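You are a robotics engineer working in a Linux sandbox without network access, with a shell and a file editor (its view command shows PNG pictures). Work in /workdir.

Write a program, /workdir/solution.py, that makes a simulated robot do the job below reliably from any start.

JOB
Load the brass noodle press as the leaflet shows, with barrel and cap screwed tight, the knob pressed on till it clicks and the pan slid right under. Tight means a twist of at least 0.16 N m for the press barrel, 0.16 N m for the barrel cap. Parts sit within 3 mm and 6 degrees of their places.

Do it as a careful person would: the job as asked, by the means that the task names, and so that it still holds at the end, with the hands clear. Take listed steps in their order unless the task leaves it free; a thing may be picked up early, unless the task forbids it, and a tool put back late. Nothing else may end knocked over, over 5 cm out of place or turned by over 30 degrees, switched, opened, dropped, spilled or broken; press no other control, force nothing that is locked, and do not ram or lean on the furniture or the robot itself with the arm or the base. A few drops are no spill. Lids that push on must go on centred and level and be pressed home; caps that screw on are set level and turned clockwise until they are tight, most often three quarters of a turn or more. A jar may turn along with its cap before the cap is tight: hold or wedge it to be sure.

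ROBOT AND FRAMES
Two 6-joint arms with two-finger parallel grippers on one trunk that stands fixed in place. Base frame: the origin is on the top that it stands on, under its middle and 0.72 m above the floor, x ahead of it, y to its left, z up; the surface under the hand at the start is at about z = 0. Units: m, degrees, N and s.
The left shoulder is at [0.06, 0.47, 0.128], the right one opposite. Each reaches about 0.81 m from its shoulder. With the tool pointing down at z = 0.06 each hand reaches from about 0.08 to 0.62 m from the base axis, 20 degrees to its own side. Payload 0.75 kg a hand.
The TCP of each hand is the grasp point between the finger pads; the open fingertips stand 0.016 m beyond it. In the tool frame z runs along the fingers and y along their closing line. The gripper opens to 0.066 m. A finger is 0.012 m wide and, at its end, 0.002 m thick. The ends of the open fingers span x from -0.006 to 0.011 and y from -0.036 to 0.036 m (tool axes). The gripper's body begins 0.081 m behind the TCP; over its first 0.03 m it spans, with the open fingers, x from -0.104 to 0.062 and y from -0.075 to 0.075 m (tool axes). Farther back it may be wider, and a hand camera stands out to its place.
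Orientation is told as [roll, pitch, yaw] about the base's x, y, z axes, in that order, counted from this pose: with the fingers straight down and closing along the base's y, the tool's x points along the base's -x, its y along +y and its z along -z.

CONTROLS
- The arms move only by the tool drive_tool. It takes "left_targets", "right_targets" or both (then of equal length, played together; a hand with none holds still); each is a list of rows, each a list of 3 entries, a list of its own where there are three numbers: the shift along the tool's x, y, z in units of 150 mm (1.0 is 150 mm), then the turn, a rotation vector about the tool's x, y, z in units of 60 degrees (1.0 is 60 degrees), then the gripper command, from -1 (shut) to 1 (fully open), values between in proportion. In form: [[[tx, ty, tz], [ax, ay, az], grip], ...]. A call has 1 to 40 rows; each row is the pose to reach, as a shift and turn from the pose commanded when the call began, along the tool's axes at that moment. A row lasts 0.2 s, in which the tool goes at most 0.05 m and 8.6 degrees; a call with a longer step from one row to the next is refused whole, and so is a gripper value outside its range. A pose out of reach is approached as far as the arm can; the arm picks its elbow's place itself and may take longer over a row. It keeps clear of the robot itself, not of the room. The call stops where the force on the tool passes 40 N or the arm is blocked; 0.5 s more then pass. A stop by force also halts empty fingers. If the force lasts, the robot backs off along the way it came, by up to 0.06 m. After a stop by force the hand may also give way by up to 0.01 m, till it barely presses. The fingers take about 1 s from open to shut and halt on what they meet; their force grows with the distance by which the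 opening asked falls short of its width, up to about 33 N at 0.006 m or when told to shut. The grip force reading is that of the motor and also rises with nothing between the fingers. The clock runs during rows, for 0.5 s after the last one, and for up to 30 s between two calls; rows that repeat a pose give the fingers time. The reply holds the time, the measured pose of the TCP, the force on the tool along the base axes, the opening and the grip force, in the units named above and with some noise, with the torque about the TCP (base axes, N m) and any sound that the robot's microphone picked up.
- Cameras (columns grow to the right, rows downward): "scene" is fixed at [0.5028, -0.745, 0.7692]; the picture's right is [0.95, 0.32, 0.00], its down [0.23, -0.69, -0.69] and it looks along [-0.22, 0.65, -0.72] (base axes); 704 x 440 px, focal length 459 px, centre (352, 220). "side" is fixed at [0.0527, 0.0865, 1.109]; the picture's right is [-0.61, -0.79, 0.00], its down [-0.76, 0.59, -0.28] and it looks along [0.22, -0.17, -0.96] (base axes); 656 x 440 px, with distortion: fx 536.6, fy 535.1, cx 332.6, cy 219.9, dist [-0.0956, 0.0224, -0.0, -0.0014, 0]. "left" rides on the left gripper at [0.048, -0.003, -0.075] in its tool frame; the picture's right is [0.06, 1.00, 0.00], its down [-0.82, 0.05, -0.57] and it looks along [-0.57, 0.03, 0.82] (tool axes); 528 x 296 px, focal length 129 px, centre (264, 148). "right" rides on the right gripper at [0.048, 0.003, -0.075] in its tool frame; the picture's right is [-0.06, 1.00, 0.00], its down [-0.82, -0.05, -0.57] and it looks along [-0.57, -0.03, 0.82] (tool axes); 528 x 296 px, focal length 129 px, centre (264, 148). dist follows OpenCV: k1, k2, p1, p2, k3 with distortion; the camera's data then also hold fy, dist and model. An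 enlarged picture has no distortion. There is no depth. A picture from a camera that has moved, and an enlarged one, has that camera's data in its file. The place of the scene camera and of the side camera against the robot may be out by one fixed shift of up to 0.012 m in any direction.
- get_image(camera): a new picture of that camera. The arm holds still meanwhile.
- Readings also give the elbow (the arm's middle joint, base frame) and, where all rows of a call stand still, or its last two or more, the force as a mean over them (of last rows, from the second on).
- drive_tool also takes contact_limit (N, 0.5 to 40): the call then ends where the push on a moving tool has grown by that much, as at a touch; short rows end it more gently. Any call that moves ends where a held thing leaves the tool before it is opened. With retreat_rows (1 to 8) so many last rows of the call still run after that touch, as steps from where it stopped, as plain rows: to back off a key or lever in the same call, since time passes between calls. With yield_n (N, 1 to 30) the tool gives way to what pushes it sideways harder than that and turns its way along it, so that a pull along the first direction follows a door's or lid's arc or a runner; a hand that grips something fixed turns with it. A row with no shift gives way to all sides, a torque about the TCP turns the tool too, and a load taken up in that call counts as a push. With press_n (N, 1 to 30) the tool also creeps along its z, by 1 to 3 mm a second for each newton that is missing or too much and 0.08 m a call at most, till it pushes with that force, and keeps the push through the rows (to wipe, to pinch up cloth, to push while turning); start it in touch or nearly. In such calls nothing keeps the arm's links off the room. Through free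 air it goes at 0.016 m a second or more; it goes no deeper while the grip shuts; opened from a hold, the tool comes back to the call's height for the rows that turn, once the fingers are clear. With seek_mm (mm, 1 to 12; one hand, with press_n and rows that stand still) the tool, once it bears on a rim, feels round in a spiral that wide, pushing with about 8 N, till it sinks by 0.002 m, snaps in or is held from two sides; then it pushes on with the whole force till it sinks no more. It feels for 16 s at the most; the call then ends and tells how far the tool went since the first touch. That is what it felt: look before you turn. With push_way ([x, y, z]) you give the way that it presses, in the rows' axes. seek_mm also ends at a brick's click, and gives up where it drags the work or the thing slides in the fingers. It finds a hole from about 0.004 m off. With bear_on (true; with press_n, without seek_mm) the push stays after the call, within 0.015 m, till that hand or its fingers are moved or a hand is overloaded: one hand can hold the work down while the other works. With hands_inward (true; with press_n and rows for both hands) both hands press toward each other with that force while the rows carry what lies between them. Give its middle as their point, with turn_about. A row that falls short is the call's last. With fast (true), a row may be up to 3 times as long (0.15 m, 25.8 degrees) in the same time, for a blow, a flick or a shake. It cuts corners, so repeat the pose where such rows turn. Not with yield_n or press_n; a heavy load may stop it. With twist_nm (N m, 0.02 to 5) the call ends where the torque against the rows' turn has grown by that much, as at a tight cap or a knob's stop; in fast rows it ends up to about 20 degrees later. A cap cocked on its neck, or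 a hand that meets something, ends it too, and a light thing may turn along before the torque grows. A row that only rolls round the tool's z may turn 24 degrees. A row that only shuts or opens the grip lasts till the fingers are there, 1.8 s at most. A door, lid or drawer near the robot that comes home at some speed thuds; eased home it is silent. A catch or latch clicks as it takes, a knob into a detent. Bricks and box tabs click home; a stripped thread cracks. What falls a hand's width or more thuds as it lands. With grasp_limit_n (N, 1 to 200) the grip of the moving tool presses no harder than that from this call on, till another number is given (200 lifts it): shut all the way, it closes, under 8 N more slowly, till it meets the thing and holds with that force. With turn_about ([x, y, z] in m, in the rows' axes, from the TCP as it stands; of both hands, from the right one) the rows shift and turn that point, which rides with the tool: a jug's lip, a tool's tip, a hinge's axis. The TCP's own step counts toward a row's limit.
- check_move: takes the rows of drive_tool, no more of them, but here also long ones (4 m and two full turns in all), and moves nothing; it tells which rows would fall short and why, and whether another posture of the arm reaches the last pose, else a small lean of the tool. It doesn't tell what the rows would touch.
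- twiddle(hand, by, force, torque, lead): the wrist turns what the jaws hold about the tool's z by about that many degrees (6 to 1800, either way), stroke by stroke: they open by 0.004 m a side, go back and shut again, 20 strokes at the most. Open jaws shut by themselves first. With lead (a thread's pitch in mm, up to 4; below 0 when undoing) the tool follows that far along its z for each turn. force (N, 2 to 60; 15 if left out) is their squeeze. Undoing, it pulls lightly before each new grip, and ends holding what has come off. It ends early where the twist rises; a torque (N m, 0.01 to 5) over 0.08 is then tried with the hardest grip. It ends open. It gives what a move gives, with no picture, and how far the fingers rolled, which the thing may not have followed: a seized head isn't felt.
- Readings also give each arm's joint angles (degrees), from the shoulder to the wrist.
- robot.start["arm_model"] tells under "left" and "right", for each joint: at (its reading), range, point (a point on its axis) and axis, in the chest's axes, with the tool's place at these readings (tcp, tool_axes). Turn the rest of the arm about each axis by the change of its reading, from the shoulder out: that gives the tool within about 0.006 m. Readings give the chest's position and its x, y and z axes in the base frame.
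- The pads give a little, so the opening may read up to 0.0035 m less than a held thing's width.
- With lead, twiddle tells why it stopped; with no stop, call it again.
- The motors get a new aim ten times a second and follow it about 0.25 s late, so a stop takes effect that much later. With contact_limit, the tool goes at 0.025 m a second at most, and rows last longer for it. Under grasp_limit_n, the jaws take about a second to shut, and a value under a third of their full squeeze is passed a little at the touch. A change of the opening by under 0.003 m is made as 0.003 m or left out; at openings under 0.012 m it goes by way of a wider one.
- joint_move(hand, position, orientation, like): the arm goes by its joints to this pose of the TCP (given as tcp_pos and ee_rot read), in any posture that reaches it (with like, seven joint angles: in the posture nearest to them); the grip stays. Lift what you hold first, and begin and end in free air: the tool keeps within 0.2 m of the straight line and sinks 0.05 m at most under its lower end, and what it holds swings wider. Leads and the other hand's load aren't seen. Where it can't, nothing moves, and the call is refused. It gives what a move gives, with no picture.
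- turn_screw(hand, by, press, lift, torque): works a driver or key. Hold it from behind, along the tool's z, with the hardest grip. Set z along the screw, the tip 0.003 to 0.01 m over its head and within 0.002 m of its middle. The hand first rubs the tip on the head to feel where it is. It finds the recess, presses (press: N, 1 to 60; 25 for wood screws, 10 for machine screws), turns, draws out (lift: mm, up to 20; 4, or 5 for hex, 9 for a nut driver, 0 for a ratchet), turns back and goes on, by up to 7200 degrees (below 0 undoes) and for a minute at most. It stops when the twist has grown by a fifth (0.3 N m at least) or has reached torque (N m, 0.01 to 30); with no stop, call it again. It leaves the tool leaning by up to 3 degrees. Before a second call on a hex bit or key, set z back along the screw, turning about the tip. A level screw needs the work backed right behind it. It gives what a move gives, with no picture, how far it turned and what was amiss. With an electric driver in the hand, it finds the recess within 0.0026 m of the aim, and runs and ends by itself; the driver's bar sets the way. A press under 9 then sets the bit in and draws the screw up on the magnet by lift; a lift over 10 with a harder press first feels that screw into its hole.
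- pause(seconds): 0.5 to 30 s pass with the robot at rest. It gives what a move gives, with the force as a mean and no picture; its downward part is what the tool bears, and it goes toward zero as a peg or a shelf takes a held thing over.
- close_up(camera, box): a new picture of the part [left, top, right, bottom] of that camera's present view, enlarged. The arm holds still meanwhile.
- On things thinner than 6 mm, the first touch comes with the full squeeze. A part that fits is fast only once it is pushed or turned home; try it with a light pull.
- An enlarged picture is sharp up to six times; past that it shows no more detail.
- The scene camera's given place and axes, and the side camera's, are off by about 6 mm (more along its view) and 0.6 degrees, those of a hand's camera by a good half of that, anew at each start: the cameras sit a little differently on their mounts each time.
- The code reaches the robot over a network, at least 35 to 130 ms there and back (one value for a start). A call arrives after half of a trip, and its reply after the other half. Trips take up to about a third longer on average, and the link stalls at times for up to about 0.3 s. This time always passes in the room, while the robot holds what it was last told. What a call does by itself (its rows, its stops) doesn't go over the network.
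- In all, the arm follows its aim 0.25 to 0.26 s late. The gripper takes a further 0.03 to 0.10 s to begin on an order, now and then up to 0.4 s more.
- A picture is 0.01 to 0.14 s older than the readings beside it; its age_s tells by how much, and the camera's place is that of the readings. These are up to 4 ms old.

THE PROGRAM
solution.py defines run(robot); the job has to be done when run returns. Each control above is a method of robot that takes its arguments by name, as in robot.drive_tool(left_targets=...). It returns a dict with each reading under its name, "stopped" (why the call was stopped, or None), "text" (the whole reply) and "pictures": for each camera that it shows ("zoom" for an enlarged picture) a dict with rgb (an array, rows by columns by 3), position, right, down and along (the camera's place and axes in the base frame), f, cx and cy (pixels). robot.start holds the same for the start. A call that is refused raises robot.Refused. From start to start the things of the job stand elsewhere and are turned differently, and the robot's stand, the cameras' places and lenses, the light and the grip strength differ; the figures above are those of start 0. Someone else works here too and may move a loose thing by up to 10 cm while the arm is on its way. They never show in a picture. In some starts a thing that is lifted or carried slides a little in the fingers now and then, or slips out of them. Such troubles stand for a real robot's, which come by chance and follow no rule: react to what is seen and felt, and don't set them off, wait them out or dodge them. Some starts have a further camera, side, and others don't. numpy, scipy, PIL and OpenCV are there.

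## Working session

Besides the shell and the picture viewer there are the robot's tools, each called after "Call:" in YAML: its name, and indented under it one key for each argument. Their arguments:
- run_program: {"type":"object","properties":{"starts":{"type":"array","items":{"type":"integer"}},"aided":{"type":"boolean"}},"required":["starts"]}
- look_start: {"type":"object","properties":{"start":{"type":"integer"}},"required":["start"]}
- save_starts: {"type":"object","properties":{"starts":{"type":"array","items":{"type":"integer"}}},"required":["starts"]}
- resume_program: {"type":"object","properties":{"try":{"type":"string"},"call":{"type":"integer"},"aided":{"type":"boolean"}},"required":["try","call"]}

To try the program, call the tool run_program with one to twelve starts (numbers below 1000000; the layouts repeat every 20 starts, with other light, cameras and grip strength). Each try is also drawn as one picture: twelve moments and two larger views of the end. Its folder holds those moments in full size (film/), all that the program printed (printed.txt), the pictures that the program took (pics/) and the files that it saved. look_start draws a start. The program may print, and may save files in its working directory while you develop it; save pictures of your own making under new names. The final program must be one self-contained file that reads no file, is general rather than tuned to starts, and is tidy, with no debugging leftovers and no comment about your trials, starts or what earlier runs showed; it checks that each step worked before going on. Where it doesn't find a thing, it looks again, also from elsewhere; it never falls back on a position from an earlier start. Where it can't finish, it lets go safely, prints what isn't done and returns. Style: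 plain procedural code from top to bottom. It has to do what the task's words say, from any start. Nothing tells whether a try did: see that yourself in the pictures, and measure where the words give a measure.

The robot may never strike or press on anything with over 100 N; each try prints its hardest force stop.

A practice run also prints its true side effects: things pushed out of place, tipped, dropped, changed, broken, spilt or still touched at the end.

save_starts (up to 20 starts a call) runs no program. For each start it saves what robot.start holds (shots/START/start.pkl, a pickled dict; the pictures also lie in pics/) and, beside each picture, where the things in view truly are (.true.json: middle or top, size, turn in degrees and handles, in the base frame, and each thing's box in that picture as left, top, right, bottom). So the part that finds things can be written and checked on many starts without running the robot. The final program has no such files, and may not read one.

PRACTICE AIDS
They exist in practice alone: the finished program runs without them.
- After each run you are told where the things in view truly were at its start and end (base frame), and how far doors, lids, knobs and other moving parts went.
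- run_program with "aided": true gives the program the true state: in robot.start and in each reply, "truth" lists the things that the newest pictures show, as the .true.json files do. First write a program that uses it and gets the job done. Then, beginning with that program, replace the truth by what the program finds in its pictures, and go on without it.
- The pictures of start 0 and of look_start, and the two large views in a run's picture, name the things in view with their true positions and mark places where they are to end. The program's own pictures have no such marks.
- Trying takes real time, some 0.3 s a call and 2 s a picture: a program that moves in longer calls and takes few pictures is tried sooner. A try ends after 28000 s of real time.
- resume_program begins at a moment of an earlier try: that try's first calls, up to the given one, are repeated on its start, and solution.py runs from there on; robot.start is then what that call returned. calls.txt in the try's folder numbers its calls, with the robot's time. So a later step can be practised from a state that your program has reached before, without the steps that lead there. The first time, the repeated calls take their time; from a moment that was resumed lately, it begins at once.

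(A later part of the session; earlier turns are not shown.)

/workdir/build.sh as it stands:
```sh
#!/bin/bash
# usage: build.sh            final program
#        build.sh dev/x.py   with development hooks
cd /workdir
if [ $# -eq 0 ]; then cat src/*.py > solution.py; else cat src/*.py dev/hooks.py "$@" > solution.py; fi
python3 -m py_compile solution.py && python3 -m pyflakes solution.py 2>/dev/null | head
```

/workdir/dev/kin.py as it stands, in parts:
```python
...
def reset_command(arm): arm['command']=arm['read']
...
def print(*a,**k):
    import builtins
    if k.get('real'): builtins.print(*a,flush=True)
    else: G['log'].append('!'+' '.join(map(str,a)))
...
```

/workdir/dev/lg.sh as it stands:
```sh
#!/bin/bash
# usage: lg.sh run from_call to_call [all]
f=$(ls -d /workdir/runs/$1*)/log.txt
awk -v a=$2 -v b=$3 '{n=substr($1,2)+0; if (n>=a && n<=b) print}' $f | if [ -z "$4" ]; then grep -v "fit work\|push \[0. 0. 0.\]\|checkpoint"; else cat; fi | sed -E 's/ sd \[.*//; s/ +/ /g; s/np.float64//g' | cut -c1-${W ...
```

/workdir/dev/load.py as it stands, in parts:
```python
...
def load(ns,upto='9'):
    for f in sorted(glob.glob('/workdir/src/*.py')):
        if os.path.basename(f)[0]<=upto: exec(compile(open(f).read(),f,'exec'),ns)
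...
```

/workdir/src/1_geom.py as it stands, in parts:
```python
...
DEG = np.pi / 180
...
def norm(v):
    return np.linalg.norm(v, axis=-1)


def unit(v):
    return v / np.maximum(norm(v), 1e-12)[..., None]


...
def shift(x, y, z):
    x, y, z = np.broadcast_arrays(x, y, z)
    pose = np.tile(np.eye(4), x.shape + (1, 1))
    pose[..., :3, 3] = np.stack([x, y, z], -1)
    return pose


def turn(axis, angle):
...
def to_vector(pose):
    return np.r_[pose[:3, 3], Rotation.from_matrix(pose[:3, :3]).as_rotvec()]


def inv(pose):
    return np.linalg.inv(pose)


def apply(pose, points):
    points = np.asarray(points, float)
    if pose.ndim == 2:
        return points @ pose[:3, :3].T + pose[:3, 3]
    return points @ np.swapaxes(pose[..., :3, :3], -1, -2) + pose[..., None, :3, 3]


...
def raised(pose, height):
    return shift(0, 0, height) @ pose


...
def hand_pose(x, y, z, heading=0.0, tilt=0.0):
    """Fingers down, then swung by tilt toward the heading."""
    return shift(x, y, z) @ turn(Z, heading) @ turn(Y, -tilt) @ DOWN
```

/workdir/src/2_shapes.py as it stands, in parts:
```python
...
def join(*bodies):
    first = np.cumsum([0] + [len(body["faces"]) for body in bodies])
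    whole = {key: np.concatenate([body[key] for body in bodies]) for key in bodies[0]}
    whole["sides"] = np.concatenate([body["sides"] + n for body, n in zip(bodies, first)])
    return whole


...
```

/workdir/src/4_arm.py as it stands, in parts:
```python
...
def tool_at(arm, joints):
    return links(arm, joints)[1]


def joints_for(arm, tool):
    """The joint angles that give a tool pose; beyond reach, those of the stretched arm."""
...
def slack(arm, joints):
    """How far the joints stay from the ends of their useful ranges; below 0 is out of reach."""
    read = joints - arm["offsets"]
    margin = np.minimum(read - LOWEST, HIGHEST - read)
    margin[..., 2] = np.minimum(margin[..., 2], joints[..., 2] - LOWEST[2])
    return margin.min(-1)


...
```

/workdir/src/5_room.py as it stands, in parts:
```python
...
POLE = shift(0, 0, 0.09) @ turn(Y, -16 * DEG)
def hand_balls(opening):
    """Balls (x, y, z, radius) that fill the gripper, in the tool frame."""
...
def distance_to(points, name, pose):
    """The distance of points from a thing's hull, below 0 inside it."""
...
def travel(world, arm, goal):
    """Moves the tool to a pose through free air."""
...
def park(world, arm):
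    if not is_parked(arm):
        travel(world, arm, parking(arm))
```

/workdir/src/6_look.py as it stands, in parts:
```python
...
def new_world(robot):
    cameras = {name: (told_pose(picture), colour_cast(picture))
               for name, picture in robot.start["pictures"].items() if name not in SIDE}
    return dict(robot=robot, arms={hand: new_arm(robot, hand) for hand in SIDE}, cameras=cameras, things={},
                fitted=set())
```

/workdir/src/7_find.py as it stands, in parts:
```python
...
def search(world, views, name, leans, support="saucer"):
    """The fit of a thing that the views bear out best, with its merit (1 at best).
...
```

```bash
cd /workdir && W=420 dev/lg.sh 039_start41 673 681; echo; W=1200 dev/lg.sh 039_start41 745 800 all | grep -v "cmd"|cut -c1-1100; echo;  W=330 dev/lg.sh 039_start41 925 975 | tail -42
```

```text
[673 640s] ===== pan cpu 1
[673 640s] PLAN pan right 14 14.999999999999998 None 0.2s
[675 645s] fit pan 0.71 n139 moved [-1.05 2.01 -1.2 ] [-0.19 -0.04 0.24]
[677 646s] fit pan 0.86 n100 moved [ 0.44 -2.28 1.5 ] [-0.2 -0.32 0.1 ]
[678 647s] steer [-12. -8.59 -0. ] -> [2.82 2.6 9.67] rot [-1.93 3.65 3.08] Fz 1
[678 647s] cmd [ 0. -0.08 -0.08 -1.4 4.03 1.16] got [ 0.08 0.11 0.02 -1.18 3.26 0.8 ] way [ 1. 1. 1. 1. -1. -1.] lag [-0.38 -4.17 4.11 -0.76 0.75 3.71]
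[679 648s] steer [-2.54 -2.34 -0. ] -> [-0.9 -0.87 9.13] rot [-2.76 4.73 3.27] Fz 1
[679 648s] cmd [ 0. -0. -0. -0.43 0.87 0.31] got [-0.07 0.06 0.06 -0.53 1.17 0.11] way [ 1. 1. 1. 1. -1. -1.] lag [-0.31 -4.23 4.05 -0.67 0.45 3.9 ]
[680 649s] steer [ 0.55 0.53 -4. ] -> [-1.15 -1. 6.85] rot [-2.87 4.92 3.28] Fz 4
[680 649s] cmd [-0. 0.41 0.4 0.15 -0.99 -0.17] got [ 0.02 0.33 0.12 -0.02 -0.23 -0. ] way [ 1. 1. 1. 1. -1. -1.] lag [-0.33 -4.15 4.32 -0.49 -0.32 3.73]
[681 649s] steer [ 0.82 0.72 -4. ] -> [ 0.42 -0.76 1.62] rot [-2.76 4.32 3.21] Fz 2
[681 649s] cmd [ 0. 0.42 0.39 0.18 -1.08 -0.2 ] got [ 0.01 0.43 0.63 -0.03 -1.65 -0.07] way [ 1. 1. 1. 1. -1. -1.] lag [-0.34 -4.16 4.08 -0.29 0.26 3.61]

[745 716s] fit work 0.00 n0 moved [0. 0. 0.] [0. 0. 0.]
[746 716s] fit work 0.63 n93 moved [0.18 0.17 0.16] [-0.05 0.13 -0.01]
[747 716s] fit work 0.73 n29 moved [ 0.26 -0.24 -0.14] [-0.04 -0.03 0.08]
[747 716s] fit work 0.82 n148 moved [1.2 0.71 0.16] [-0.53 2.55 -0.2 ]
[747 716s] fit work 0.68 n90 moved [-3.84 0.68 -1.91] [ 0.66 -0.06 0.17]
[749 717s] fit work 0.00 n0 moved [0. 0. 0.] [0. 0. 0.]
[750 717s] fit work 0.60 n90 moved [0.17 0.31 0.1 ] [-0.05 0.11 -0.06]
[751 717s] fit work 0.68 n33 moved [ 0.02 -0.03 -0.28] [ 0.05 -0.11 -0.02]
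[751 717s] fit work 0.86 n141 moved [ 0.8 -0.69 0.86] [0. 1.12 0.09]
[751 717s] fit work 0.69 n90 moved [-4.53 0.87 -1.94] [ 0.43 -0.22 0.57]
[757 722s] fit work 0.00 n0 moved [0. 0. 0.] [0. 0. 0.]
[758 722s] fit work 0.60 n87 moved [0.17 0.35 0.14] [-0.06 0.13 -0.06]
[759 722s] fit work 0.63 n37 moved [ 0.29 0.06 -0.37] [ 0.05 -0.16 -0.03]
[759 722s] fit work 0.80 n140 moved [ 0.21 -0.19 0.27] [0.25 0.09 0.09]
[759 722s] fit work 0.53 n89 moved [-4.26 0.4 -2.62] [0.38 0.19 0.25]
[772 732s] push [0. 0. 0.] read [-0.7, 7.9, -2.9] None z 56.5
[773 732s] fit work 0.00 n0 moved [0. 0. 0.] [0. 0. 0.]
[774 732s] fit work 0.64 n85 moved [0.04 0.21 0.35] [-0.03 0.15 -0.07]
[775 732s] fit work 0.61 n45 moved [ 0.13 -0.03 -0.38] [ 0.06 -0.09 -0.02]
[775 732s] fit work 0.71 n142 moved [-0.33 0.69 -0.12] [-0.26 -0.11 -0.09]
[775 732s] fit work 0.56 n83 moved [-5.17 -1.94 -1. ] [0.48 0.07 0.24]
[781 738s] fit work 0.00 n0 moved [0. 0. 0.] [0. 0. 0.]
[782 738s] fit work 0.62 n84 moved [0.16 0.36 0.13] [-0.05 0.13 -0.06]
[783 738s] fit work 0.84 n38 moved [2.57 0.1 0.37] [ 0.05 -0.05 -0.07]
[783 738s] fit work 0.78 n139 moved [ 0.42 -0.44 0.29] [ 0.22 0.08 -0.03]
[783 738s] fit work 0.48 n88 moved [-4.48 0.25 -2.77] [0.39 0.12 0.14]
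[797 750s] <drive_tool> right joints allow a turn about the tool's z of: [60.0, -60.0] | stops so far: 1 | stopped in row 1 (right hand): the arm was blocked; the commanded pose is now the measured one stopped=stopped in row 1 (right hand): the arm was blocked; the commanded pose is now the measured one
[798 750s] push [0. 0. 0.] read [0.0, 0.0, -1.1] None z 51.0
[799 750s] fit work 0.00 n0 moved [0. 0. 0.] [0. 0. 0.]
[800 750s] fit work 0.61 n91 moved [0.07 0.24 0.21] [-0.02 0.14 -0.06]

[947 892s] steer [ 0.18 0.21 -1.22] -> [-0.45 -0.46 -0.68] rot [-0.48 -0.13 -0.76] Fz 3
[947 892s] cmd [ 0. 0.09 0.12 -0.06 -0.27 0.02] got [ 0. 0.21 0.08 -0.01 -0.19 0.01] way [ 1. 1. 1. -1. 1. 1.] lag [-0.1 -0.21 -0.09 0.16 -0.21 0.17]
[947 892s] creep [-1.69 2.93 18.38] -> [-0.45 -0.46 -0.68] rot [-0.48 -0.13 -0.76] in 6 elbow 98
[948 892s] fit pan 0.74 n110 moved [-0.36 -0.3 -0.63] [ 0.13 -0.08 -0.09]
[949 893s] steer [ 0.02 0.09 -7.95] -> [-0.1 0.33 18.7 ] rot [-0.5 -0.05 -0.69] Fz 2
[949 893s] cmd [ 0. 0.6 0.76 -0.01 -1.38 0.01] got [ 0.01 0.62 0.69 -0.01 -1.42 0.04] way [ 1. 1. 1. -1. 1. 1.] lag [-0.11 -0.23 -0.03 0.16 -0.18 0.14]
[950 894s] steer [ 0.04 -0.13 -5.61] -> [-0.17 -0.11 13.81] rot [-0.5 -0.05 -0.7 ] Fz 3
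[950 894s] cmd [ 0. 0.45 0.51 -0.01 -0.92 0.01] got [ 0.02 0.31 0.56 -0.01 -0.87 0.04] way [ 1. 1. 1. -1. 1. 1.] lag [-0.12 -0.09 -0.08 0.16 -0.22 0.11]
[951 894s] steer [ 0.07 0.04 -4.14] -> [-0.15 -0.35 9.52] rot [-0.5 -0.06 -0.72] Fz 3
[951 894s] cmd [ 0. 0.34 0.37 -0.02 -0.72 0.01] got [ 0. 0.31 0.44 -0.01 -0.75 0.02] way [ 1. 1. 1. -1. 1. 1.] lag [-0.12 -0.07 -0.15 0.14 -0.19 0.1 ]
[952 895s] steer [ 0.06 0.14 -4. ] -> [-0.15 -0.28 5.12] rot [-0.51 0.04 -0.73] Fz 2
[952 895s] cmd [ 0. 0.33 0.34 -0.02 -0.71 0.01] got [-0.05 0.38 0.35 0.1 -0.73 -0.08] way [ 1. 1. 1. -1. 1. 1.] lag [-0.07 -0.11 -0.16 0.02 -0.17 0.2 ]
[953 896s] steer [ 0.06 0.11 -4. ] -> [-0.34 -0.19 4.32] rot [-0.51 0.03 -0.73] Fz 2
[953 896s] cmd [ 0. 0.34 0.33 -0.02 -0.71 0.01] got [ 0.03 0.08 0.04 -0. -0.13 0.03] way [ 1. 1. 1. -1. 1. 1.] lag [-0.1 0.14 0.13 -0. -0.75 0.18]
[954 897s] steer [ 0.14 0.07 -4. ] -> [-0.35 -0.3 4.13] rot [-0.61 0.03 -0.73] Fz 3
[954 897s] cmd [ 0. 0.34 0.33 -0.04 -0.69 0.02] got [ 0. 0.06 -0.05 -0.01 0.09 0.01] way [ 1. 1. 1. -1. 1. 1.] lag [-0.11 0.43 0.5 -0.04 -1.53 0.19]
[955 898s] steer [ 0.14 0.12 -4. ] -> [-0.34 -0.41 3.93] rot [-0.61 0.03 -0.73] Fz 3
[955 898s] cmd [ 0. 0.35 0.33 -0.04 -0.71 0.02] got [ 0. 0. 0.04 -0. -0.04 0. ] way [ 1. 1. 1. -1. 1. 1.] lag [-0.11 0.78 0.79 -0.09 -2.2 0.22]
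[956 898s] steer [ 0.14 0.16 -3.93] -> [-0.34 -0.41 3.83] rot [-0.61 0.03 -0.73] Fz 2
[956 898s] cmd [ 0. 0.34 0.32 -0.05 -0.71 0.02] got [ 0. 0.01 0.01 -0. -0.02 0. ] way [ 1. 1. 1. -1. 1. 1.] lag [-0.11 1.11 1.1 -0.13 -2.89 0.24]
[956 898s] creep [-0.04 -0.22 26.5 ] -> [-0.34 -0.41 3.83] rot [-0.61 0.03 -0.73] in 8 elbow 101
[957 898s] fit pan 0.75 n108 moved [-0.17 -0.47 -0.51] [-0.17 0.15 -0.49]
[958 899s] steer [ 0.08 0.24 -3.64] -> [-0.2 -0.71 11.94] rot [-0.44 -0.12 -0.25] Fz 2
[958 899s] cmd [ 0. 0.31 0.3 -0.03 -0.68 0.02] got [ 0. 0. 0.04 -0. -0.04 0. ] way [ 1. 1. 1. -1. 1. 1.] lag [-0.11 1.42 1.36 -0.16 -3.52 0.25]
[959 900s] steer [ 0.08 0.29 -3.58] -> [-0.2 -0.82 11.84] rot [-0.54 -0.13 -0.25] Fz 2
[959 900s] cmd [ 0. 0.31 0.29 -0.03 -0.68 0.02] got [ 0. 0.05 -0.05 -0.01 0.1 0.01] way [ 1. 1. 1. -1. 1. 1.] lag [-0.11 1.68 1.71 -0.18 -4.31 0.26]
[959 900s] creep [-0.2 -0.6 12.14] -> [-0.2 -0.82 11.84] rot [-0.54 -0.13 -0.25] in 2 elbow 101
[959 900s] PRINT Setback: the fingers do not get round the pan.
[968 919s] fit pan 0.62 n288 moved [-3.17 -0.53 -0.21] [-0.13 0. -0.5 ]
[968 919s] INSPECT pan True [-61.41 -3.93 14.33] 0.4 truth ([0.094, -0.055, 0.034], 0, -86.0)
[970 926s] fit pan 0.65 n131 moved [ 1.66 0.5 -0.42] [0.6 0.01 0.53]
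[971 927s] steer [-0.55 -0.38 -4.98] -> [ 0.04 0.22 12.92] rot [-0.52 0.04 -0.68] Fz 3
[971 927s] cmd [ 0. 0.34 1.13 0.16 -0.76 -0.06] got [ 0.03 0.25 0.39 0.2 -0.53 -0.03] way [-1. 1. 1. 1. 1. -1.] lag [-0.08 -0.03 -0.22 0.14 -0. -0.23]
[972 928s] steer [-0.01 -0.09 -4. ] -> [0.06 1. 9.52] rot [-0.43 0.04 -0.69] Fz 4
[972 928s] cmd [ 0. 0.28 0.42 0.01 -0.67 -0. ] got [-0.01 0.31 0.25 0. -0.65 0. ] way [-1. 1. 1. 1. 1. -1.] lag [-0.07 -0.07 -0.05 0.14 -0.02 -0.23]
[973 928s] steer [-0.03 -0.52 -4. ] -> [0.17 1.2 5.43] rot [-0.82 0.01 -0.7 ] Fz 2
[973 928s] cmd [ 0. 0.28 0.41 0.01 -0.55 -0.01] got [-0.01 0.58 -0.01 -0.02 -0.17 0.01] way [-1. 1. 1. 1. 1. -1.] lag [-0.06 -0.36 0.36 0.18 -0.4 -0.25]
[974 929s] steer [-0.1 -0.72 -4. ] -> [ 0.17 -0.87 1.05] rot [-1.02 -0.02 -0.71] Fz 3
[974 929s] cmd [ 0. 0.29 0.4 0.04 -0.49 -0.01] got [ 0.02 0.09 0.78 -0.02 -0.67 0.04] way [-1. 1. 1. 1. 1. -1.] lag [-0.08 -0.16 -0.02 0.23 -0.22 -0.3 ]
[975 930s] steer [-0.08 0.41 -1.2 ] -> [-0.02 -0.38 -0.25] rot [-1.02 -0.02 -0.71] Fz 3
[975 930s] cmd [ 0. 0.09 0.12 0.02 -0.32 -0.01] got [ 0.02 0.18 -0. -0. -0.18 0.03] way [-1. 1. 1. 1. 1. -1.] lag [-0.11 -0.25 0.1 0.25 -0.36 -0.34]
[975 930s] creep [ 0.96 0.65 16.61] -> [-0.02 -0.38 -0.25] rot [-1.02 -0.02 -0.71] in 5 elbow 98
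```

```bash
cd /workdir && cat > dev/x1.py <<'EOF'
def run(robot):
    import pickle
    world=new_world(robot); arm=world['arms']['right']; left=world['arms']['left']
    for a in (arm,left): reset_command(a); park(world,a)
    travel(world,arm,hand_pose(0.14,-0.1,0.2,np.pi/2))
    rnd=np.random.default_rng(0); out=[]
    cur=tool_at(arm,arm['command'])
    def row(P):
        v=to_vector(inv(cur)@P); return [(v[:3]/0.15).tolist(),(v[3:]/(60*DEG)).tolist(),0.03]
    w=dict(world,things={})
    n=0
    while n<260:
        flip=rnd.integers(2); tilt=rnd.uniform(-22,40)*DEG
        P=hand_pose(rnd.uniform(0.0,0.14),rnd.uniform(-0.14,0.06),rnd.uniform(0.04,0.12),rnd.uniform(-0.2,0.2),tilt)@turn(Z,np.pi*flip)
        q=joints_for(arm,P)
        if slack(arm,q)<3*DEG: continue
        balls=hand_balls(0.034); pts=apply(P,balls[:,:3])
        g=[(distance_to(pts,nm,ps)-balls[:,3]) for nm,ps in (('pole',POLE),('pole foot',np.eye(4)))]
        gap=min(x.min() for x in g)
        if not -0.005<gap<0.035: continue
        n+=1
        try: t=robot.check_move(right_targets=[row(raised(P,0)) ])['text']
        except robot.Refused as e: t='REF '+str(e)
        out.append((P,gap,t))
        if n<25: print('%.1f'%(gap*1000),P[:3,3],flip,t[:400])
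    pickle.dump(out,open('cm.pkl','wb'))
EOF
./build.sh dev/dbg.py dev/x1.py
```

```text
(no output)
```

Call:
run_program:
  starts: [41]
  aided: true

```text
start 41: the program ran to its end; ended at 27 s after 265 calls; force stops 0; side effects: none; picture: runs/040_start41/film.png
truly, at the start (base frame, m): die cup middle [0.183, 0.201, 0.009], turned 157.0 degrees; pandan dough middle [0.039, -0.082, 0.023], turned -102.0 degrees; piston middle [0.124, 0.083, 0.044], turned 42.0 degrees; catch pan middle [0.332, -0.373, 0.02], turned 180.0 degrees; press barrel middle [0.311, 0.057, 0.026], turned 93.0 degrees; barrel cap middle [0.024, -0.2, 0.009], turned 178.0 degrees; push knob middle [0.14, -0.241, 0.016], turned 57.0 degrees; leaflet middle [0.479, -0.05, 0.133], turned -87.0 degrees; flat dough saucer middle [0.09, 0.25, 0.003], turned -90.0 degrees; colander middle [0.47, 0.39, 0.063], turned -82.0 degrees
truly, at the end (base frame, m): die cup middle [0.183, 0.201, 0.009], turned 157.0 degrees; pandan dough middle [0.039, -0.082, 0.023], turned -102.0 degrees; piston middle [0.124, 0.083, 0.044], turned 42.0 degrees; catch pan middle [0.332, -0.373, 0.02], turned 180.0 degrees; press barrel middle [0.311, 0.057, 0.026], turned 93.0 degrees; barrel cap middle [0.024, -0.2, 0.009], turned 178.0 degrees; push knob middle [0.14, -0.241, 0.016], turned 57.0 degrees; leaflet middle [0.479, -0.05, 0.133], turned -87.0 degrees; colander middle [0.47, 0.39, 0.063], turned -82.0 degrees; flat dough saucer middle [0.09, 0.25, 0.003], turned -90.0 degrees
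ody; short by 0.023 m and 19.0 degrees; another posture of the arm reaches the last pose)
30.6 [ 0.09 -0.06  0.12] 0 every row is in reach
-0.9 [ 0.04 -0.04  0.11] 1 right hand would fall short: row 1 (row 1: the arm would meet the robot's body; short by 0.056 m and 38.0 degrees; no clear posture reaches the last pose from here; it does with the tool turned by [15.0, 3.0, 3.0] degrees about the base axes)
25.8 [ 0.08 -0.08  0.09] 1 every row is in reach
22.3 [0.13 0.05 0.04] 0 every row is in reach
-3.2 [0.06 0.05 0.04] 1 right hand would fall short: row 1 (row 1: the arm would meet the robot's body; short by 0.066 m and 27.0 degrees; no clear posture reaches the last pose from here; it does with the tool turned by [-3.0, 30.0, 0.0] degrees about the base axes)
7.5 [ 0.08 -0.09  0.06] 0 every row is in reach
10.6 [ 0.02 -0.08  0.09] 0 every row is in reach
-3.5 [ 0.04 -0.06  0.11] 1 right hand would fall short: row 1 (row 1: the arm would meet the robot's body; short by 0.058 m and 37.0 degrees; no clear posture reaches the last pose from here; it does with the tool turned by [15.0, 1.0, 3.0] degrees about the base axes)
24.8 [ 0.06 -0.04  0.12] 0 every row is in reach
18.4 [ 0.04 -0.1   0.11] 0 every row is in reach
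1.4 [0.13 0.01 0.11] 0 every row is in reach
15.2 [0.09 0.   0.05] 1 every row is in reach
21.7 [ 0.04 -0.1   0.09] 1 every row is in reach
7.5 [0.08 0.05 0.05] 1 every row is in reach
-4.0 [0.06 0.04 0.05] 0 right hand would fall short: row 1 (row 1: the arm would meet the robot's body; short by 0.038 m and 15.0 degrees; no clear posture reaches the last pose from here)
15.6 [ 0.11 -0.08  0.1 ] 1 right hand would fall short: row 1 (row 1: the arm would meet the robot's body; short by 0.023 m and 18.0 degrees; another posture of the arm reaches the last pose)
12.9 [ 0.13 -0.04  0.11] 1 every row is in reach
18.3 [ 0.06 -0.06  0.09] 0 every row is in reach
4.1 [ 0.02 -0.06  0.1 ] 1 right hand would fall short: row 1 (row 1: the arm would meet the robot's body; short by 0.05 m and 28.0 degrees; no clear posture reaches the last pose from here; it does with the tool turned by [15.0, 0.0, 0.0] degrees about the base axes)
26.4 [ 0.08 -0.1   0.08] 1 right hand would fall short: row 1 (row 1: the arm would meet the robot's body; short by 0.046 m and 28.0 degrees; another posture of the arm reaches the last pose)
7.6 [0.06 0.06 0.11] 1 every row is in reach
15.7 [ 0.06 -0.06  0.06] 0 every row is in reach
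6.9 [0.07 0.02 0.09] 0 every row is in reach
```

```bash
cd /workdir && cat > dev/x1.py <<'EOF'
def run(robot):
    import pickle,re
    world=new_world(robot); arm=world['arms']['right']; left=world['arms']['left']
    for a in (arm,left): reset_command(a); park(world,a)
    travel(world,arm,hand_pose(0.24,-0.15,0.25,np.pi/2))
    rnd=np.random.default_rng(0); out=[]
    cur=tool_at(arm,arm['command'])
    def row(P):
        v=to_vector(inv(cur)@P); return [(v[:3]/0.15).tolist(),(v[3:]/(60*DEG)).tolist(),0.03]
    balls=hand_balls(0.034)
    def gap(P):
        pts=apply(P,balls[:,:3])
        return min((distance_to(pts,nm,ps)-balls[:,3]).min() for nm,ps in (('pole',POLE),('pole foot',np.eye(4))))
    n=0
    while n<400:
        flip=rnd.integers(2); tilt=rnd.uniform(-22,45)*DEG
        P=hand_pose(rnd.uniform(0.0,0.14),rnd.uniform(-0.14,0.08),rnd.uniform(0.02,0.14),rnd.uniform(-0.6,0.6),tilt)@turn(Z,np.pi*flip)
        q=joints_for(arm,P)
        if slack(arm,q)<3*DEG or not -0.012<gap(P)<-0.006: continue
        d=unit(np.r_[P[:2,3]+[0.02,0],0]); 
        line=[shift(*(d*s))@P for s in [0.13]+list(np.arange(0.054,-0.001,-0.0015))]
        if gap(line[1])<0.02: continue
        n+=1
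        try: t=robot.check_move(right_targets=[row(shift(0.26,-0.1,0.2)@np.r_[np.c_[P[:3,:3],np.zeros(3)],[[0,0,0,1]]])]+[row(L) for L in line])['text']
        except robot.Refused as e: t='REF '+str(e)
        m=re.search(r'row (\d+):',t)
        k=int(m.group(1))-2 if m else None
        out.append((line,k,t))
        if n<12: print(k,None if k is None else '%.1f'%(gap(line[k])*1000),t[:200])
    pickle.dump(out,open('cm.pkl','wb'))
EOF
./build.sh dev/dbg.py dev/x1.py
```

```text
(no output)
```

Call:
run_program:
  starts: [41]
  aided: true

```text
start 41: the program ran to its end; ended at 39 s after 405 calls; force stops 0; side effects: none; picture: runs/041_start41/film.png
truly, at the start (base frame, m): die cup middle [0.183, 0.201, 0.009], turned 157.0 degrees; pandan dough middle [0.039, -0.082, 0.023], turned -102.0 degrees; piston middle [0.124, 0.083, 0.044], turned 42.0 degrees; catch pan middle [0.332, -0.373, 0.02], turned 180.0 degrees; press barrel middle [0.311, 0.057, 0.026], turned 93.0 degrees; barrel cap middle [0.024, -0.2, 0.009], turned 178.0 degrees; push knob middle [0.14, -0.241, 0.016], turned 57.0 degrees; leaflet middle [0.479, -0.05, 0.133], turned -87.0 degrees; flat dough saucer middle [0.09, 0.25, 0.003], turned -90.0 degrees; colander middle [0.47, 0.39, 0.063], turned -82.0 degrees
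truly, at the end (base frame, m): die cup middle [0.183, 0.201, 0.009], turned 157.0 degrees; pandan dough middle [0.039, -0.082, 0.023], turned -102.0 degrees; piston middle [0.124, 0.083, 0.044], turned 42.0 degrees; catch pan middle [0.332, -0.373, 0.02], turned 180.0 degrees; press barrel middle [0.311, 0.057, 0.026], turned 93.0 degrees; barrel cap middle [0.024, -0.2, 0.009], turned 178.0 degrees; push knob middle [0.14, -0.241, 0.016], turned 57.0 degrees; leaflet middle [0.479, -0.05, 0.133], turned -87.0 degrees; colander middle [0.47, 0.39, 0.063], turned -82.0 degrees; flat dough saucer middle [0.09, 0.25, 0.003], turned -90.0 degrees
0 106.1 right hand would fall short: row 2, 31, 32, 33, 34, 35, 36, 37, 38, 39 (row 2: the arm is stretched; short by 0.028 m and 0.0 degrees; no clear posture reaches the last pose from here)
34 -6.2 right hand would fall short: row 36, 37, 38, 39 (row 36: the arm would meet the robot's body; short by 0.004 m and 0.0 degrees; no clear posture reaches the last pose from here; it does with the tool 
None None every row is in reach
30 -0.3 right hand would fall short: row 32, 33, 34, 35, 36, 37, 38, 39 (row 32: the arm would meet the robot's body; short by 0.003 m and 0.0 degrees; no clear posture reaches the last pose from here)
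31 -3.1 right hand would fall short: row 33, 34, 35, 36, 37, 38, 39 (row 33: the arm would meet the robot's body; short by 0.004 m and 0.0 degrees; no clear posture reaches the last pose from here; it does wi
0 119.5 right hand would fall short: row 2, 3, 4, 5, 6, 7, 35, 36, 37, 38, 39 (row 2: the arm is stretched; short by 0.119 m and 0.0 degrees; no clear posture reaches the last pose from here; it does with the
0 110.9 right hand would fall short: row 2, 3, 34, 35, 36, 37, 38, 39 (row 2: the arm is stretched; short by 0.119 m and 0.0 degrees; no clear posture reaches the last pose from here)
None None every row is in reach
0 120.5 right hand would fall short: row 2, 3, 4, 5, 6, 7, 8, 9, 10, 11, 12, 13, 14, 15, 16, 17, 18, 19, 20, 21, 22, 23, 24, 25, 26, 27, 28, 29, 30, 31, 32, 33, 34, 35, 36, 37, 38, 39 (row 2: the arm is stret
None None every row is in reach
0 101.4 right hand would fall short: row 2, 3, 28, 29, 30, 31, 32, 33, 34, 35, 36, 37, 38, 39 (row 2: the arm is stretched; short by 0.079 m and 0.0 degrees; no clear posture reaches the last pose from here)
```

```bash
cd /workdir && ls runs | tail -3 && cat dev/load.py | head -30; cat > dev/t13.py <<'EOF'
import pickle,re,glob
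import numpy as np
G={}; exec(''.join(open(f).read() for f in sorted(glob.glob('/workdir/src/*.py'))),G); globals().update(G)
np.set_printoptions(precision=1,suppress=True,linewidth=200)
out=pickle.load(open('/workdir/runs/041_start41/cm.pkl','rb'))
balls=hand_balls(0.034); rows=[]
for line,k,t in out:
    m=re.search(r'row ([\d, ]+) \(',t)
    if not m: P=line[-1]; tag='free'
    else:
        ks=[int(x) for x in m.group(1).split(',')]
        if ks[-1]!=39 or 'robot\'s body' not in t and len(ks)>30: continue
        j=39
        while j-1 in ks: j-=1
        if j<6: continue
        P=line[max(j-2-2,0)]; tag='edge'
    pts=apply(P,balls[:,:3]); g=np.array([distance_to(pts,nm,ps)-balls[:,3] for nm,ps in (('pole',POLE),('pole foot',np.eye(4)))])
    a,b=np.unravel_index(np.argmin(g),g.shape)
    rows.append((g.min()*1000,tag,a,balls[b]*1000,pts[b]*1000))
rows.sort(key=lambda r:-r[0])
for r in [r for r in rows if r[1]=='edge'][:60]: print('%.1f'%r[0],*r[1:])
e=[r[0] for r in rows if r[1]=='edge']; print(len(e),np.percentile(e,[5,25,50,75,90,95,99]))
EOF
python3 dev/t13.py
```

```text
039_start41
040_start41
041_start41
import glob,os
def load(ns,upto='9'):
    for f in sorted(glob.glob('/workdir/src/*.py')):
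        if os.path.basename(f)[0]<=upto: exec(compile(open(f).read(),f,'exec'),ns)
def overlay(ns,view,items,z=2,others=()):
    import cv2,numpy as np
    im=cv2.resize(np.clip(view['rgb'][...,::-1],0,255),None,fx=z,fy=z,interpolation=cv2.INTER_CUBIC)
    im=(255*(np.clip(im,0,255)/255.)**.75).astype(np.uint8)
    for body,T in items:
        o=ns['outline'](view,body,T,others)
        for u,b in zip(o['spots'],o['border']):
            cv2.circle(im,tuple(((u*z-.5)*16).astype(int).tolist()),15,(255,0,60) if b else (255,255,0),-1,cv2.LINE_AA,4)
    return im
33.8 edge 0 [ 12. -57. -90.  19.] [ 31.9  41.  188.1]
28.1 edge 1 [-12.  57. -90.  19.] [ 72.4  31.6 100.4]
24.4 edge 1 [ -98.   11. -112.   16.] [ -4.8  68.7 114.5]
21.0 edge 1 [ -8.4  35.5 -27.9   1. ] [  6.1 -70.5  50.2]
20.1 edge 0 [-12.  57. -90.  19.] [ 17.6  48.2 139.5]
19.9 edge 1 [-12. -57. -90.  19.] [ 44.1 -38.8 126.3]
19.3 edge 1 [ -5.9 -30.1 -13.8   1. ] [ 24.5 -64.4  50.5]
19.3 edge 1 [ -5.9 -30.1 -13.8   1. ] [ 13.4 -68.3  48.4]
19.0 edge 1 [-10.2  37.2 -34.9   1. ] [39.  53.5 65.4]
18.0 edge 1 [  9.7 -24.2   0.3   1. ] [ 18.6 -66.2  45.9]
17.3 edge 1 [ 12. -57. -90.  19.] [-27.6 -61.4 106.5]
17.0 edge 0 [-12.  57. -90.  19.] [ 18.   30.  190.3]
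16.4 edge 1 [ 12. -57. -90.  19.] [ 66.2   4.9 106.5]
16.2 edge 1 [  9.7 -24.2   0.3   1. ] [52.7 35.9 60.2]
15.4 edge 0 [ 12. -57. -90.  19.] [ 12.3  47.3 128.8]
15.3 edge 1 [ 12. -57. -90.  19.] [-32.9 -51.4 116.3]
14.6 edge 1 [-12. -57. -90.  19.] [ 57.4 -11.1 118.7]
14.6 edge 1 [ 3.2 27.2 -6.8  1. ] [ 30.3  33.5 106.3]
14.4 edge 1 [ 12.  57. -90.  19.] [ 52.4 -29.4 116.1]
13.9 edge 1 [ -7.  -33.  -20.8   1. ] [ 44.4 -42.7  66.4]
13.9 edge 1 [ 12.6  30.1 -13.8   1. ] [ 31.6 -34.5 100.2]
13.9 edge 1 [ 16.3  35.5 -27.9   1. ] [ 24.7 -37.4 105.6]
13.8 edge 1 [ -4.7 -27.2  -6.8   1. ] [64.4 -7.4 35.7]
13.4 edge 1 [ 14.1 -33.  -20.8   1. ] [39.7 45.7 66.3]
13.3 edge 1 [-12.  57. -90.  19.] [-28.6 -57.5 100.4]
13.3 edge 1 [ 14.1 -33.  -20.8   1. ] [  1.7 -46.  100.7]
13.2 edge 1 [ 12.6  30.1 -13.8   1. ] [ 57.6 -27.4  46.6]
13.2 edge 0 [-12.  57. -90.  19.] [  0.5  46.7 155.2]
13.2 edge 0 [ 12. -57. -90.  19.] [-10.3 -50.2 125.2]
12.7 edge 0 [   0.    0. -200.   42.] [-13.4  54.6 310.9]
12.3 edge 1 [ -5.9  30.1 -13.8   1. ] [ 32.   28.7 105.4]
11.8 edge 1 [  8.2 -21.3   7.3   1. ] [42.6 13.6 99.1]
11.6 edge 0 [  6.7 -18.3  14.3   1. ] [  6.3  25.9 127.5]
11.6 edge 1 [ 12. -57. -90.  19.] [ 50.   32.5 111. ]
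11.4 edge 1 [-12.  57. -90.  19.] [ 41.8  29.  121.9]
10.8 edge 0 [ 12. -57. -90.  19.] [ 25.5  11.9 169.3]
10.7 edge 1 [ 12. -57. -90.  19.] [  3.8  59.9 108. ]
10.7 edge 0 [-12. -57. -90.  19.] [ 33.4 -16.6 135.7]
10.4 edge 1 [-1.3 18.3 14.3  1. ] [  8.3 -40.  105.2]
10.3 edge 1 [ 12.  57. -90.  19.] [ -9.7 -56.3 113.2]
9.9 edge 0 [-12. -57. -90.  19.] [ 25.7 -24.7 145.2]
9.7 edge 0 [-12.  57. -90.  19.] [ 22.2  23.2 159.3]
9.5 edge 1 [  6.7 -18.3  14.3   1. ] [51.2 26.5 50.2]
9.5 edge 1 [-12. -57. -90.  19.] [ 44.2 -29.  117.4]
9.2 edge 1 [-12.  57. -90.  19.] [ 41.4   4.6 124.4]
9.1 edge 1 [ 12.6  30.1 -13.8   1. ] [ 48.5 -35.3  44.6]
8.9 edge 0 [ -98.   11. -112.   16.] [-11.7  42.9 132.8]
8.9 edge 0 [ 28.  -40.2 -48.9   1. ] [ -3.1  18.5 176.7]
8.9 edge 0 [-12.  57. -90.  19.] [ 17.7  31.2 150.5]
8.8 edge 1 [  8.2 -21.3   7.3   1. ] [51.6 29.6 45.2]
8.7 edge 0 [ 12. -57. -90.  19.] [  9.4 -41.  130.5]
8.6 edge 0 [  6.7 -18.3  14.3   1. ] [ 17.9  11.1 119.2]
8.5 edge 1 [  6.7 -18.3  14.3   1. ] [57.6 -7.5 48.1]
8.4 edge 1 [ 6.7 18.3 14.3  1. ] [55.1 14.5 49.3]
8.1 edge 0 [ 12. -57. -90.  19.] [ 17.4  19.  177.8]
7.9 edge 0 [-12. -57. -90.  19.] [ 20.8 -17.2 167.9]
7.9 edge 0 [-12.  57. -90.  19.] [ 35.5  -8.4 126.1]
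7.8 edge 1 [ 6.7 18.3 14.3  1. ] [ 38.2 -14.3  94.3]
7.8 edge 1 [-12.  57. -90.  19.] [ 47.4  22.7 115.3]
7.8 edge 0 [-12.  57. -90.  19.] [ 10.5  38.9 134. ]
340 [-6.6 -1.4  1.   5.  11.5 14.6 20.7]
```

```bash
cd /workdir && cat >> dev/t13.py <<'EOF'
from scipy.optimize import minimize
edges=[]
for line,k,t in out:
    m=re.search(r'row ([\d, ]+) \(',t)
    if not m: continue
    ks=[int(x) for x in m.group(1).split(',')]
    if ks[-1]!=39 or 'robot\'s body' not in t: continue
    j=39
    while j-1 in ks: j-=1
    if j>=6: edges.append(line[j-4])
edges=np.array(edges); pts=apply(edges,balls[:,:3])*1000; R=balls[:,3]*1000
def gaps(p):
    r=norm(pts[...,:2]-[p[5],0]); z=pts[...,2]
    prof=np.array([(p[0],0),(p[0],p[1]),(p[2],p[3]),(0,p[3])]); q=np.stack([r,z],-1); d=[]
    for a,b in zip(prof[:-1],prof[1:]):
        s=np.clip((q-a)@(b-a)/((b-a)@(b-a)),0,1); d.append(norm(q-a-s[...,None]*(b-a)))
    d=np.min(d,0); inside=(z<p[3])&(r<np.interp(z,[0,p[1],p[3]],[p[0],p[0],p[2]])); d=np.where(inside,-d,d)
    loc=apply(inv(POLE),pts/1000)*1000; dp=np.where(loc[...,2]>0,norm(loc[...,:2]-[p[6],0])-p[4],99)
    return (np.minimum(d,dp)-R).min(1)
p0=np.array([55,45,40,100,20,0,0.])
for _ in range(3):
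    p0=minimize(lambda p:np.sum(np.log(1+(gaps(p)/2)**2)),p0,method='Nelder-Mead',options=dict(initial_simplex=p0+np.r_[np.zeros((1,7)),4*np.eye(7)],maxiter=600)).x
print(len(edges),p0,np.percentile(gaps(p0),[1,5,25,50,75,90,95,99]))
EOF
python3 dev/t13.py | tail -1
```

```text
265 [ 70.2  54.2  27.7  98.   19.2 -11.1  -2.5] [-10.1  -6.9  -2.    0.    2.    4.9   8.1  13.9]
```

```bash
cd /workdir && grep -n "REFUSED" runs/039_start41/log.txt | cut -c1-1300; W=250 dev/lg.sh 039_start41 720 845 | grep -v "steer\|cmd"; cat dev/kin.py | head -90
```

```text
[721 693s] fit pan 0.68 n140 moved [-1.21 4.21 -1.71] [ 0.21 -0.05 -0.49]
[723 694s] fit pan 0.64 n107 moved [ 0.39 -2.53 1.22] [-0.1 -0.23 0.54]
[726 696s] creep [-0.2 4.36 13.69] -> [-0.17 -0.81 0.69] rot [-1.14 -0.09 -0.36] in 3 elbow 125
[727 696s] fit pan 0.81 n103 moved [ 0.09 -1.54 0.88] [-0.25 -0.42 -0.24]
[736 703s] creep [-0.33 0.62 26.93] -> [ 0.19 -0. -0.33] rot [-1.24 0.61 -0.16] in 9 elbow 127
[737 703s] fit pan 0.85 n133 moved [-0.77 -1.52 0.41] [-0.14 0.47 -0.12]
[740 706s] creep [0.63 1.46 7.42] -> [-0.06 -0.92 0.13] rot [-1.81 0.25 0.16] in 3 elbow 128
[741 707s] GRASP pan right opening 13.4 est [ 160.8 -321.52 20.43] truth ([0.341, -0.376, 0.02], 0, 179.0) tilt 6
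[797 750s] <drive_tool> right joints allow a turn about the tool's z of: [60.0, -60.0] | stops so far: 1 | stopped in row 1 (right hand): the arm was blocked; the commanded pose is now the measured one stopped=stopped in row 1 (right hand): the arm w
[826 769s] PRINT Setback: row 1 steps farther than a row can; nothing moved.
[839 784s] <drive_tool> right joints allow a turn about the tool's z of: [290.0, -50.0] | stops so far: 2, the hardest at 43 N | stopped in row 1 (right hand): the force on the tool passed its limit at 43 N (the readings are from after the stop); the
[839 784s] PRINT Setback: the right hand ran into something.
"""Kinematic stand-in: perfect arms, perfect sight. usage: kin.py layouts [steps] [seed]"""
from data import *
load(globals())
import copy
STANDS={}
def layout(s):
    s=s%20; d=glob.glob(f'/workdir/runs/01[012]_start{STARTS[s]}')[0]
    w,n,start=pickle.load(open(d+'/ck_bearings.pkl','rb'))
    V,things,truth=pickle.load(open(d+'/views.pkl','rb'))
    for f in glob.glob(f'/workdir/shots/{s}/pics/*.true.json'):
        for t in json.load(open(f))['things']: truth.setdefault(t['name'],t)
    S=things['stand']; xs=np.array([.18,.28,.33,.38]); ys=np.array([-.05,0,.05,.1])
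    w['things']={n:true_pose(n,truth[t]) for n,t in NAMES.items() if t in truth}
    w['things']['stand']=shift(xs[np.argmin(abs(xs-S[0,3]))],ys[np.argmin(abs(ys-S[1,3]))],0)
    w['fitted']=[]; w['sounds']=[]
    for a in w['arms'].values(): a['gripped']=0; a['drift']=np.zeros(6); a['sounds']=w['sounds']
    return w
import os
if not os.path.exists('/workdir/dev/layouts.pkl'): pickle.dump([layout(s) for s in range(20)],open('/workdir/dev/layouts.pkl','wb'))
LAY=pickle.load(open('/workdir/dev/layouts.pkl','rb'))
class R:
    class Refused(Exception): pass
G=dict(world=None,name=None,log=[],min=(1,''),slack=(9,''),truth={},phase='')
def lead(arm,joints,way): return np.zeros(6)
FRICTION=np.zeros(6)
import inspect as _insp
def drive(arm,commands,**k):
    w=G['world']; J=np.array(commands)+arm['offsets']
    stack=[f.function for f in _insp.stack(0)[1:6]]
    who='/'.join(s for s in stack if s not in('follow','go_straight','<module>','main','fit_part'))
    skip=[G['name']]+(['piston','cap'] if 'hold_rod' in stack or 'leave_rod' in stack else [])
    if 'travel' in stack: skip=[]
    c=clearance(w,arm,J,hand_balls(min(arm['opening'],OPEN)),skip).min()
    if c<G['min'][0]: G['min']=(c,who)
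    sl=slack(arm,J).min()
    if sl<G['slack'][0] and 'roll' not in stack: G['slack']=(sl,who)
    arm['read']=arm['command']=np.array(commands[-1])
    if arm['asked']>0: arm['opening']=arm['asked']
    elif not arm['held']: arm['opening']=GRIPS['piston' if 'hold_rod' in stack else G['name']][1]-0.001
    return {'stopped':None,arm['hand']+'_moment':np.zeros(3),'heard':None}
def push(arm,joints,force,stride=0.02):
    if force[2]<-25: G['world']['sounds'].append('snap')
    return dict(heard='snap' if force[2]<-25 else None,stopped=None)
def reset_command(arm): arm['command']=arm['read']
def roll(arm,angle):
    drive(arm,[arm['command']+np.eye(6)[5]*angle]); G['turned']=G.get('turned',0)+(angle if arm['asked']==0 else 0)
    if G['turned']>1080*DEG and arm['asked']==0: G['turned']=0; return 0.6
    return 0.1
def refit(*a): pass
def see_load(*a): return True
def hand_error(*a): return np.eye(4)
def aim(world,arm,pose): return tool_for(arm,pose,true_tool(arm))
def views_of_work(*a,**k): return []
def fit(views,body,pose,*a,**k): return dict(pose=pose@shift(-0.001*(body is SHAPES['pan']),0,0),score=0.8,count=100)
def survey(world,names,**k):
    for n in names: world['things'][n]=G['truth'][n]
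_plan=plan
def plan(world,name,way):
    t=time.process_time(); arm,kind,rest=_plan(world,name,way)
    g=grips(name)[kind][0]
    G['log'].append('%s%.0f%s'%(arm['hand'][0],lean_of(g@DOWN)/DEG*np.sign((g[:3,X]@[0,0,1])+1e-9),'' if rest is None else '>(%.2f,%.2f,%.0f)'%(*rest[:2,3],lean_of(rest)/DEG))); return arm,kind,rest
_grasp=grasp
def grasp(world,arm,name):
    G['truth'][name]=world['things'][name]; _grasp(world,arm,name)
    if name=='pan': G['log'].append('g%s%.0f@%.0f'%(arm['hand'][0],lean_of(true_tool(arm)@DOWN)/DEG,(inv(world['things']['stand'])@G['truth'][name])[0,3]*1000))
def print(*a,**k):
    import builtins
    if k.get('real'): builtins.print(*a,flush=True)
    else: G['log'].append('!'+' '.join(map(str,a)))
def main(s,only=None,change=None):
    w=copy.deepcopy(LAY[s]); w['robot']=R; w['fitted']=set(); G['world']=w
    if change: change(w)
    G['truth']=dict(w['things']); out=[]; ok=True
    for a in w['arms'].values(): a['command']=a['read']
    for name,actions in STEPS:
        if only and name not in only:
            if PARTS.index(name)<max(map(PARTS.index,only)): w['things'][name]=on_axis(w,HEIGHTS[name][2]); w['fitted'].add(name)
            continue
        G.update(name=name,log=[],min=(1,''),slack=(9,''))
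        try: fit_part(w,name,actions)
        except Setback as e: G['log'].append('FAILED'); ok=False
        out.append('%s[%s]'%(name[:3],' '.join(G['log']))+(' gap %.0f %s'%(G['min'][0]*1000,G['min'][1]) if G['min'][0]<0.0005 else '')+(' slack %.0f %s'%(G['slack'][0]/DEG,G['slack'][1]) if G['slack'][0]<-1*DEG else ''))
        if not ok: break
    else:
        try:
            for a in w['arms'].values(): park(w,a)
        except Setback as e: out.append('PARK '+str(e))
    print(s,w['things']['stand'][:2,3],' '.join(out),real=1)
    return w
if __name__=='__main__':
```

```bash
cd /workdir && sed -n 1,40p dev/dbg.py; head -12 dev/hooks.py; cat dev/ed.py
```

```text
_fit=fit
_tag=[None]
def fit(views,body,pose,spread,reach,others=(),pivot=None):
    f=_fit(views,body,pose,spread,reach,others,pivot)
    if _tag[0]:
        name=[n for n in SHAPES if SHAPES[n] is body]
        name=name[0] if name else 'work'
        m=np.zeros(3) if name in SHAPES else apply(inv(pose),pivot[:3,3]) if pivot is not None else RING
        say(' fit',name,'%.2f n%d'%(f['score'],f['count']),'moved',(apply(f['pose'],m)-apply(pose,m))*1000,to_vector(f['pose']@inv(pose))[3:]/DEG,'sd',np.sqrt(np.diag(np.linalg.inv(f['known'])))*np.r_[[1000]*3,[1/DEG]*3])
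        if _tag[0]>1:
            for v in views: snap(v,[(body,f['pose'])],name,others)
    return f
_steer=steer
def steer(arm,move,point):
    r=_steer(arm,move,point)
    if _tag[0] and _goal[0] is not None:
        g=_goal[0]; say('   steer',np.array(move)*1000,'->',(apply(true_tool(arm),point)-apply(g,point))*1000,'rot',to_vector(true_tool(arm)@inv(g))[3:]/DEG,'Fz %.0f'%r[arm['hand']+'_ft_force'][2])
    return r
_creep=creep; _goal=[None]
def creep(arm,goal,point,*a,**k):
    _goal[0]=goal if _verbose[0] else None; n=_state['calls']; m0=(apply(true_tool(arm),point)-apply(goal,point))*1000
    r=_creep(arm,goal,point,*a,**k)
    say('  creep',m0,'->',(apply(true_tool(arm),point)-apply(goal,point))*1000,'rot',to_vector(true_tool(arm)@inv(goal))[3:]/DEG,'in',_state['calls']-n,'elbow %.0f'%(true_joints(arm)[2]/DEG))
    return r
_verbose=[0]
_plan=plan
def plan(world,name,poses):
    t=_time.process_time(); arm,kind,rest=_plan(world,name,poses)
    say('PLAN',name,arm['hand'],kind,TILTS[kind%len(TILTS)]/DEG,None if rest is None else (rest[:3,3],lean_of(rest)/DEG),'%.1fs'%(_time.process_time()-t))
    return arm,kind,rest
_drive=drive
def drive(arm,commands,**k):
    r=_drive(arm,commands,**k)
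    if _verbose[0]>1 and arm['held']:
        P=inv(_world[0]['things']['stand'])@true_tool(arm)@arm['held'][1]
        say('   at',P[:3,3]*1000,to_vector(P)[3:]/DEG,r[arm['hand']+'_ft_force'])
    return r
_world=[None]


# ================= development hooks (not part of the final program)
import os as _os, pickle as _pickle, sys as _sys, time as _time, copy as _copy
_sys.path.insert(0, '/workdir/dev')
from load import overlay as _overlay
np.set_printoptions(precision=2, suppress=True, linewidth=200)
_state = dict(calls=0, clock=0.0, n=0, truth={}, views=[])

class _Robot:
    def __init__(self, robot): self._r = robot; self.start = robot.start; self.Refused = robot.Refused; _note(robot.start)
    def __getattr__(self, name):
def sub(path,a,b,n=1):
    path='/workdir/src/'+path if not path.startswith('/') else path
    s=open(path).read(); assert s.count(a)>=1,(path,a)
    assert n==0 or s.count(a)==1,('not unique',path,a)
    open(path,'w').write(s.replace(a,b))
def redef(path,name,text):
    import re
    path='/workdir/src/'+path
    s=open(path).read()
    m=re.search(r'^def %s\(.*?(?=^\S|\Z)'%name,s,re.S|re.M)
    m=re.compile(r'^def %s\(.*?\n(?=\n\n\S|\Z)'%name,re.S|re.M).search(s); assert m,name
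    new=text.strip('\n')+'\n' if text.strip() else ''
    s=s[:m.start()]+new+(s[m.end():] if new else s[m.end():].lstrip('\n'))
    open(path,'w').write(s)
```

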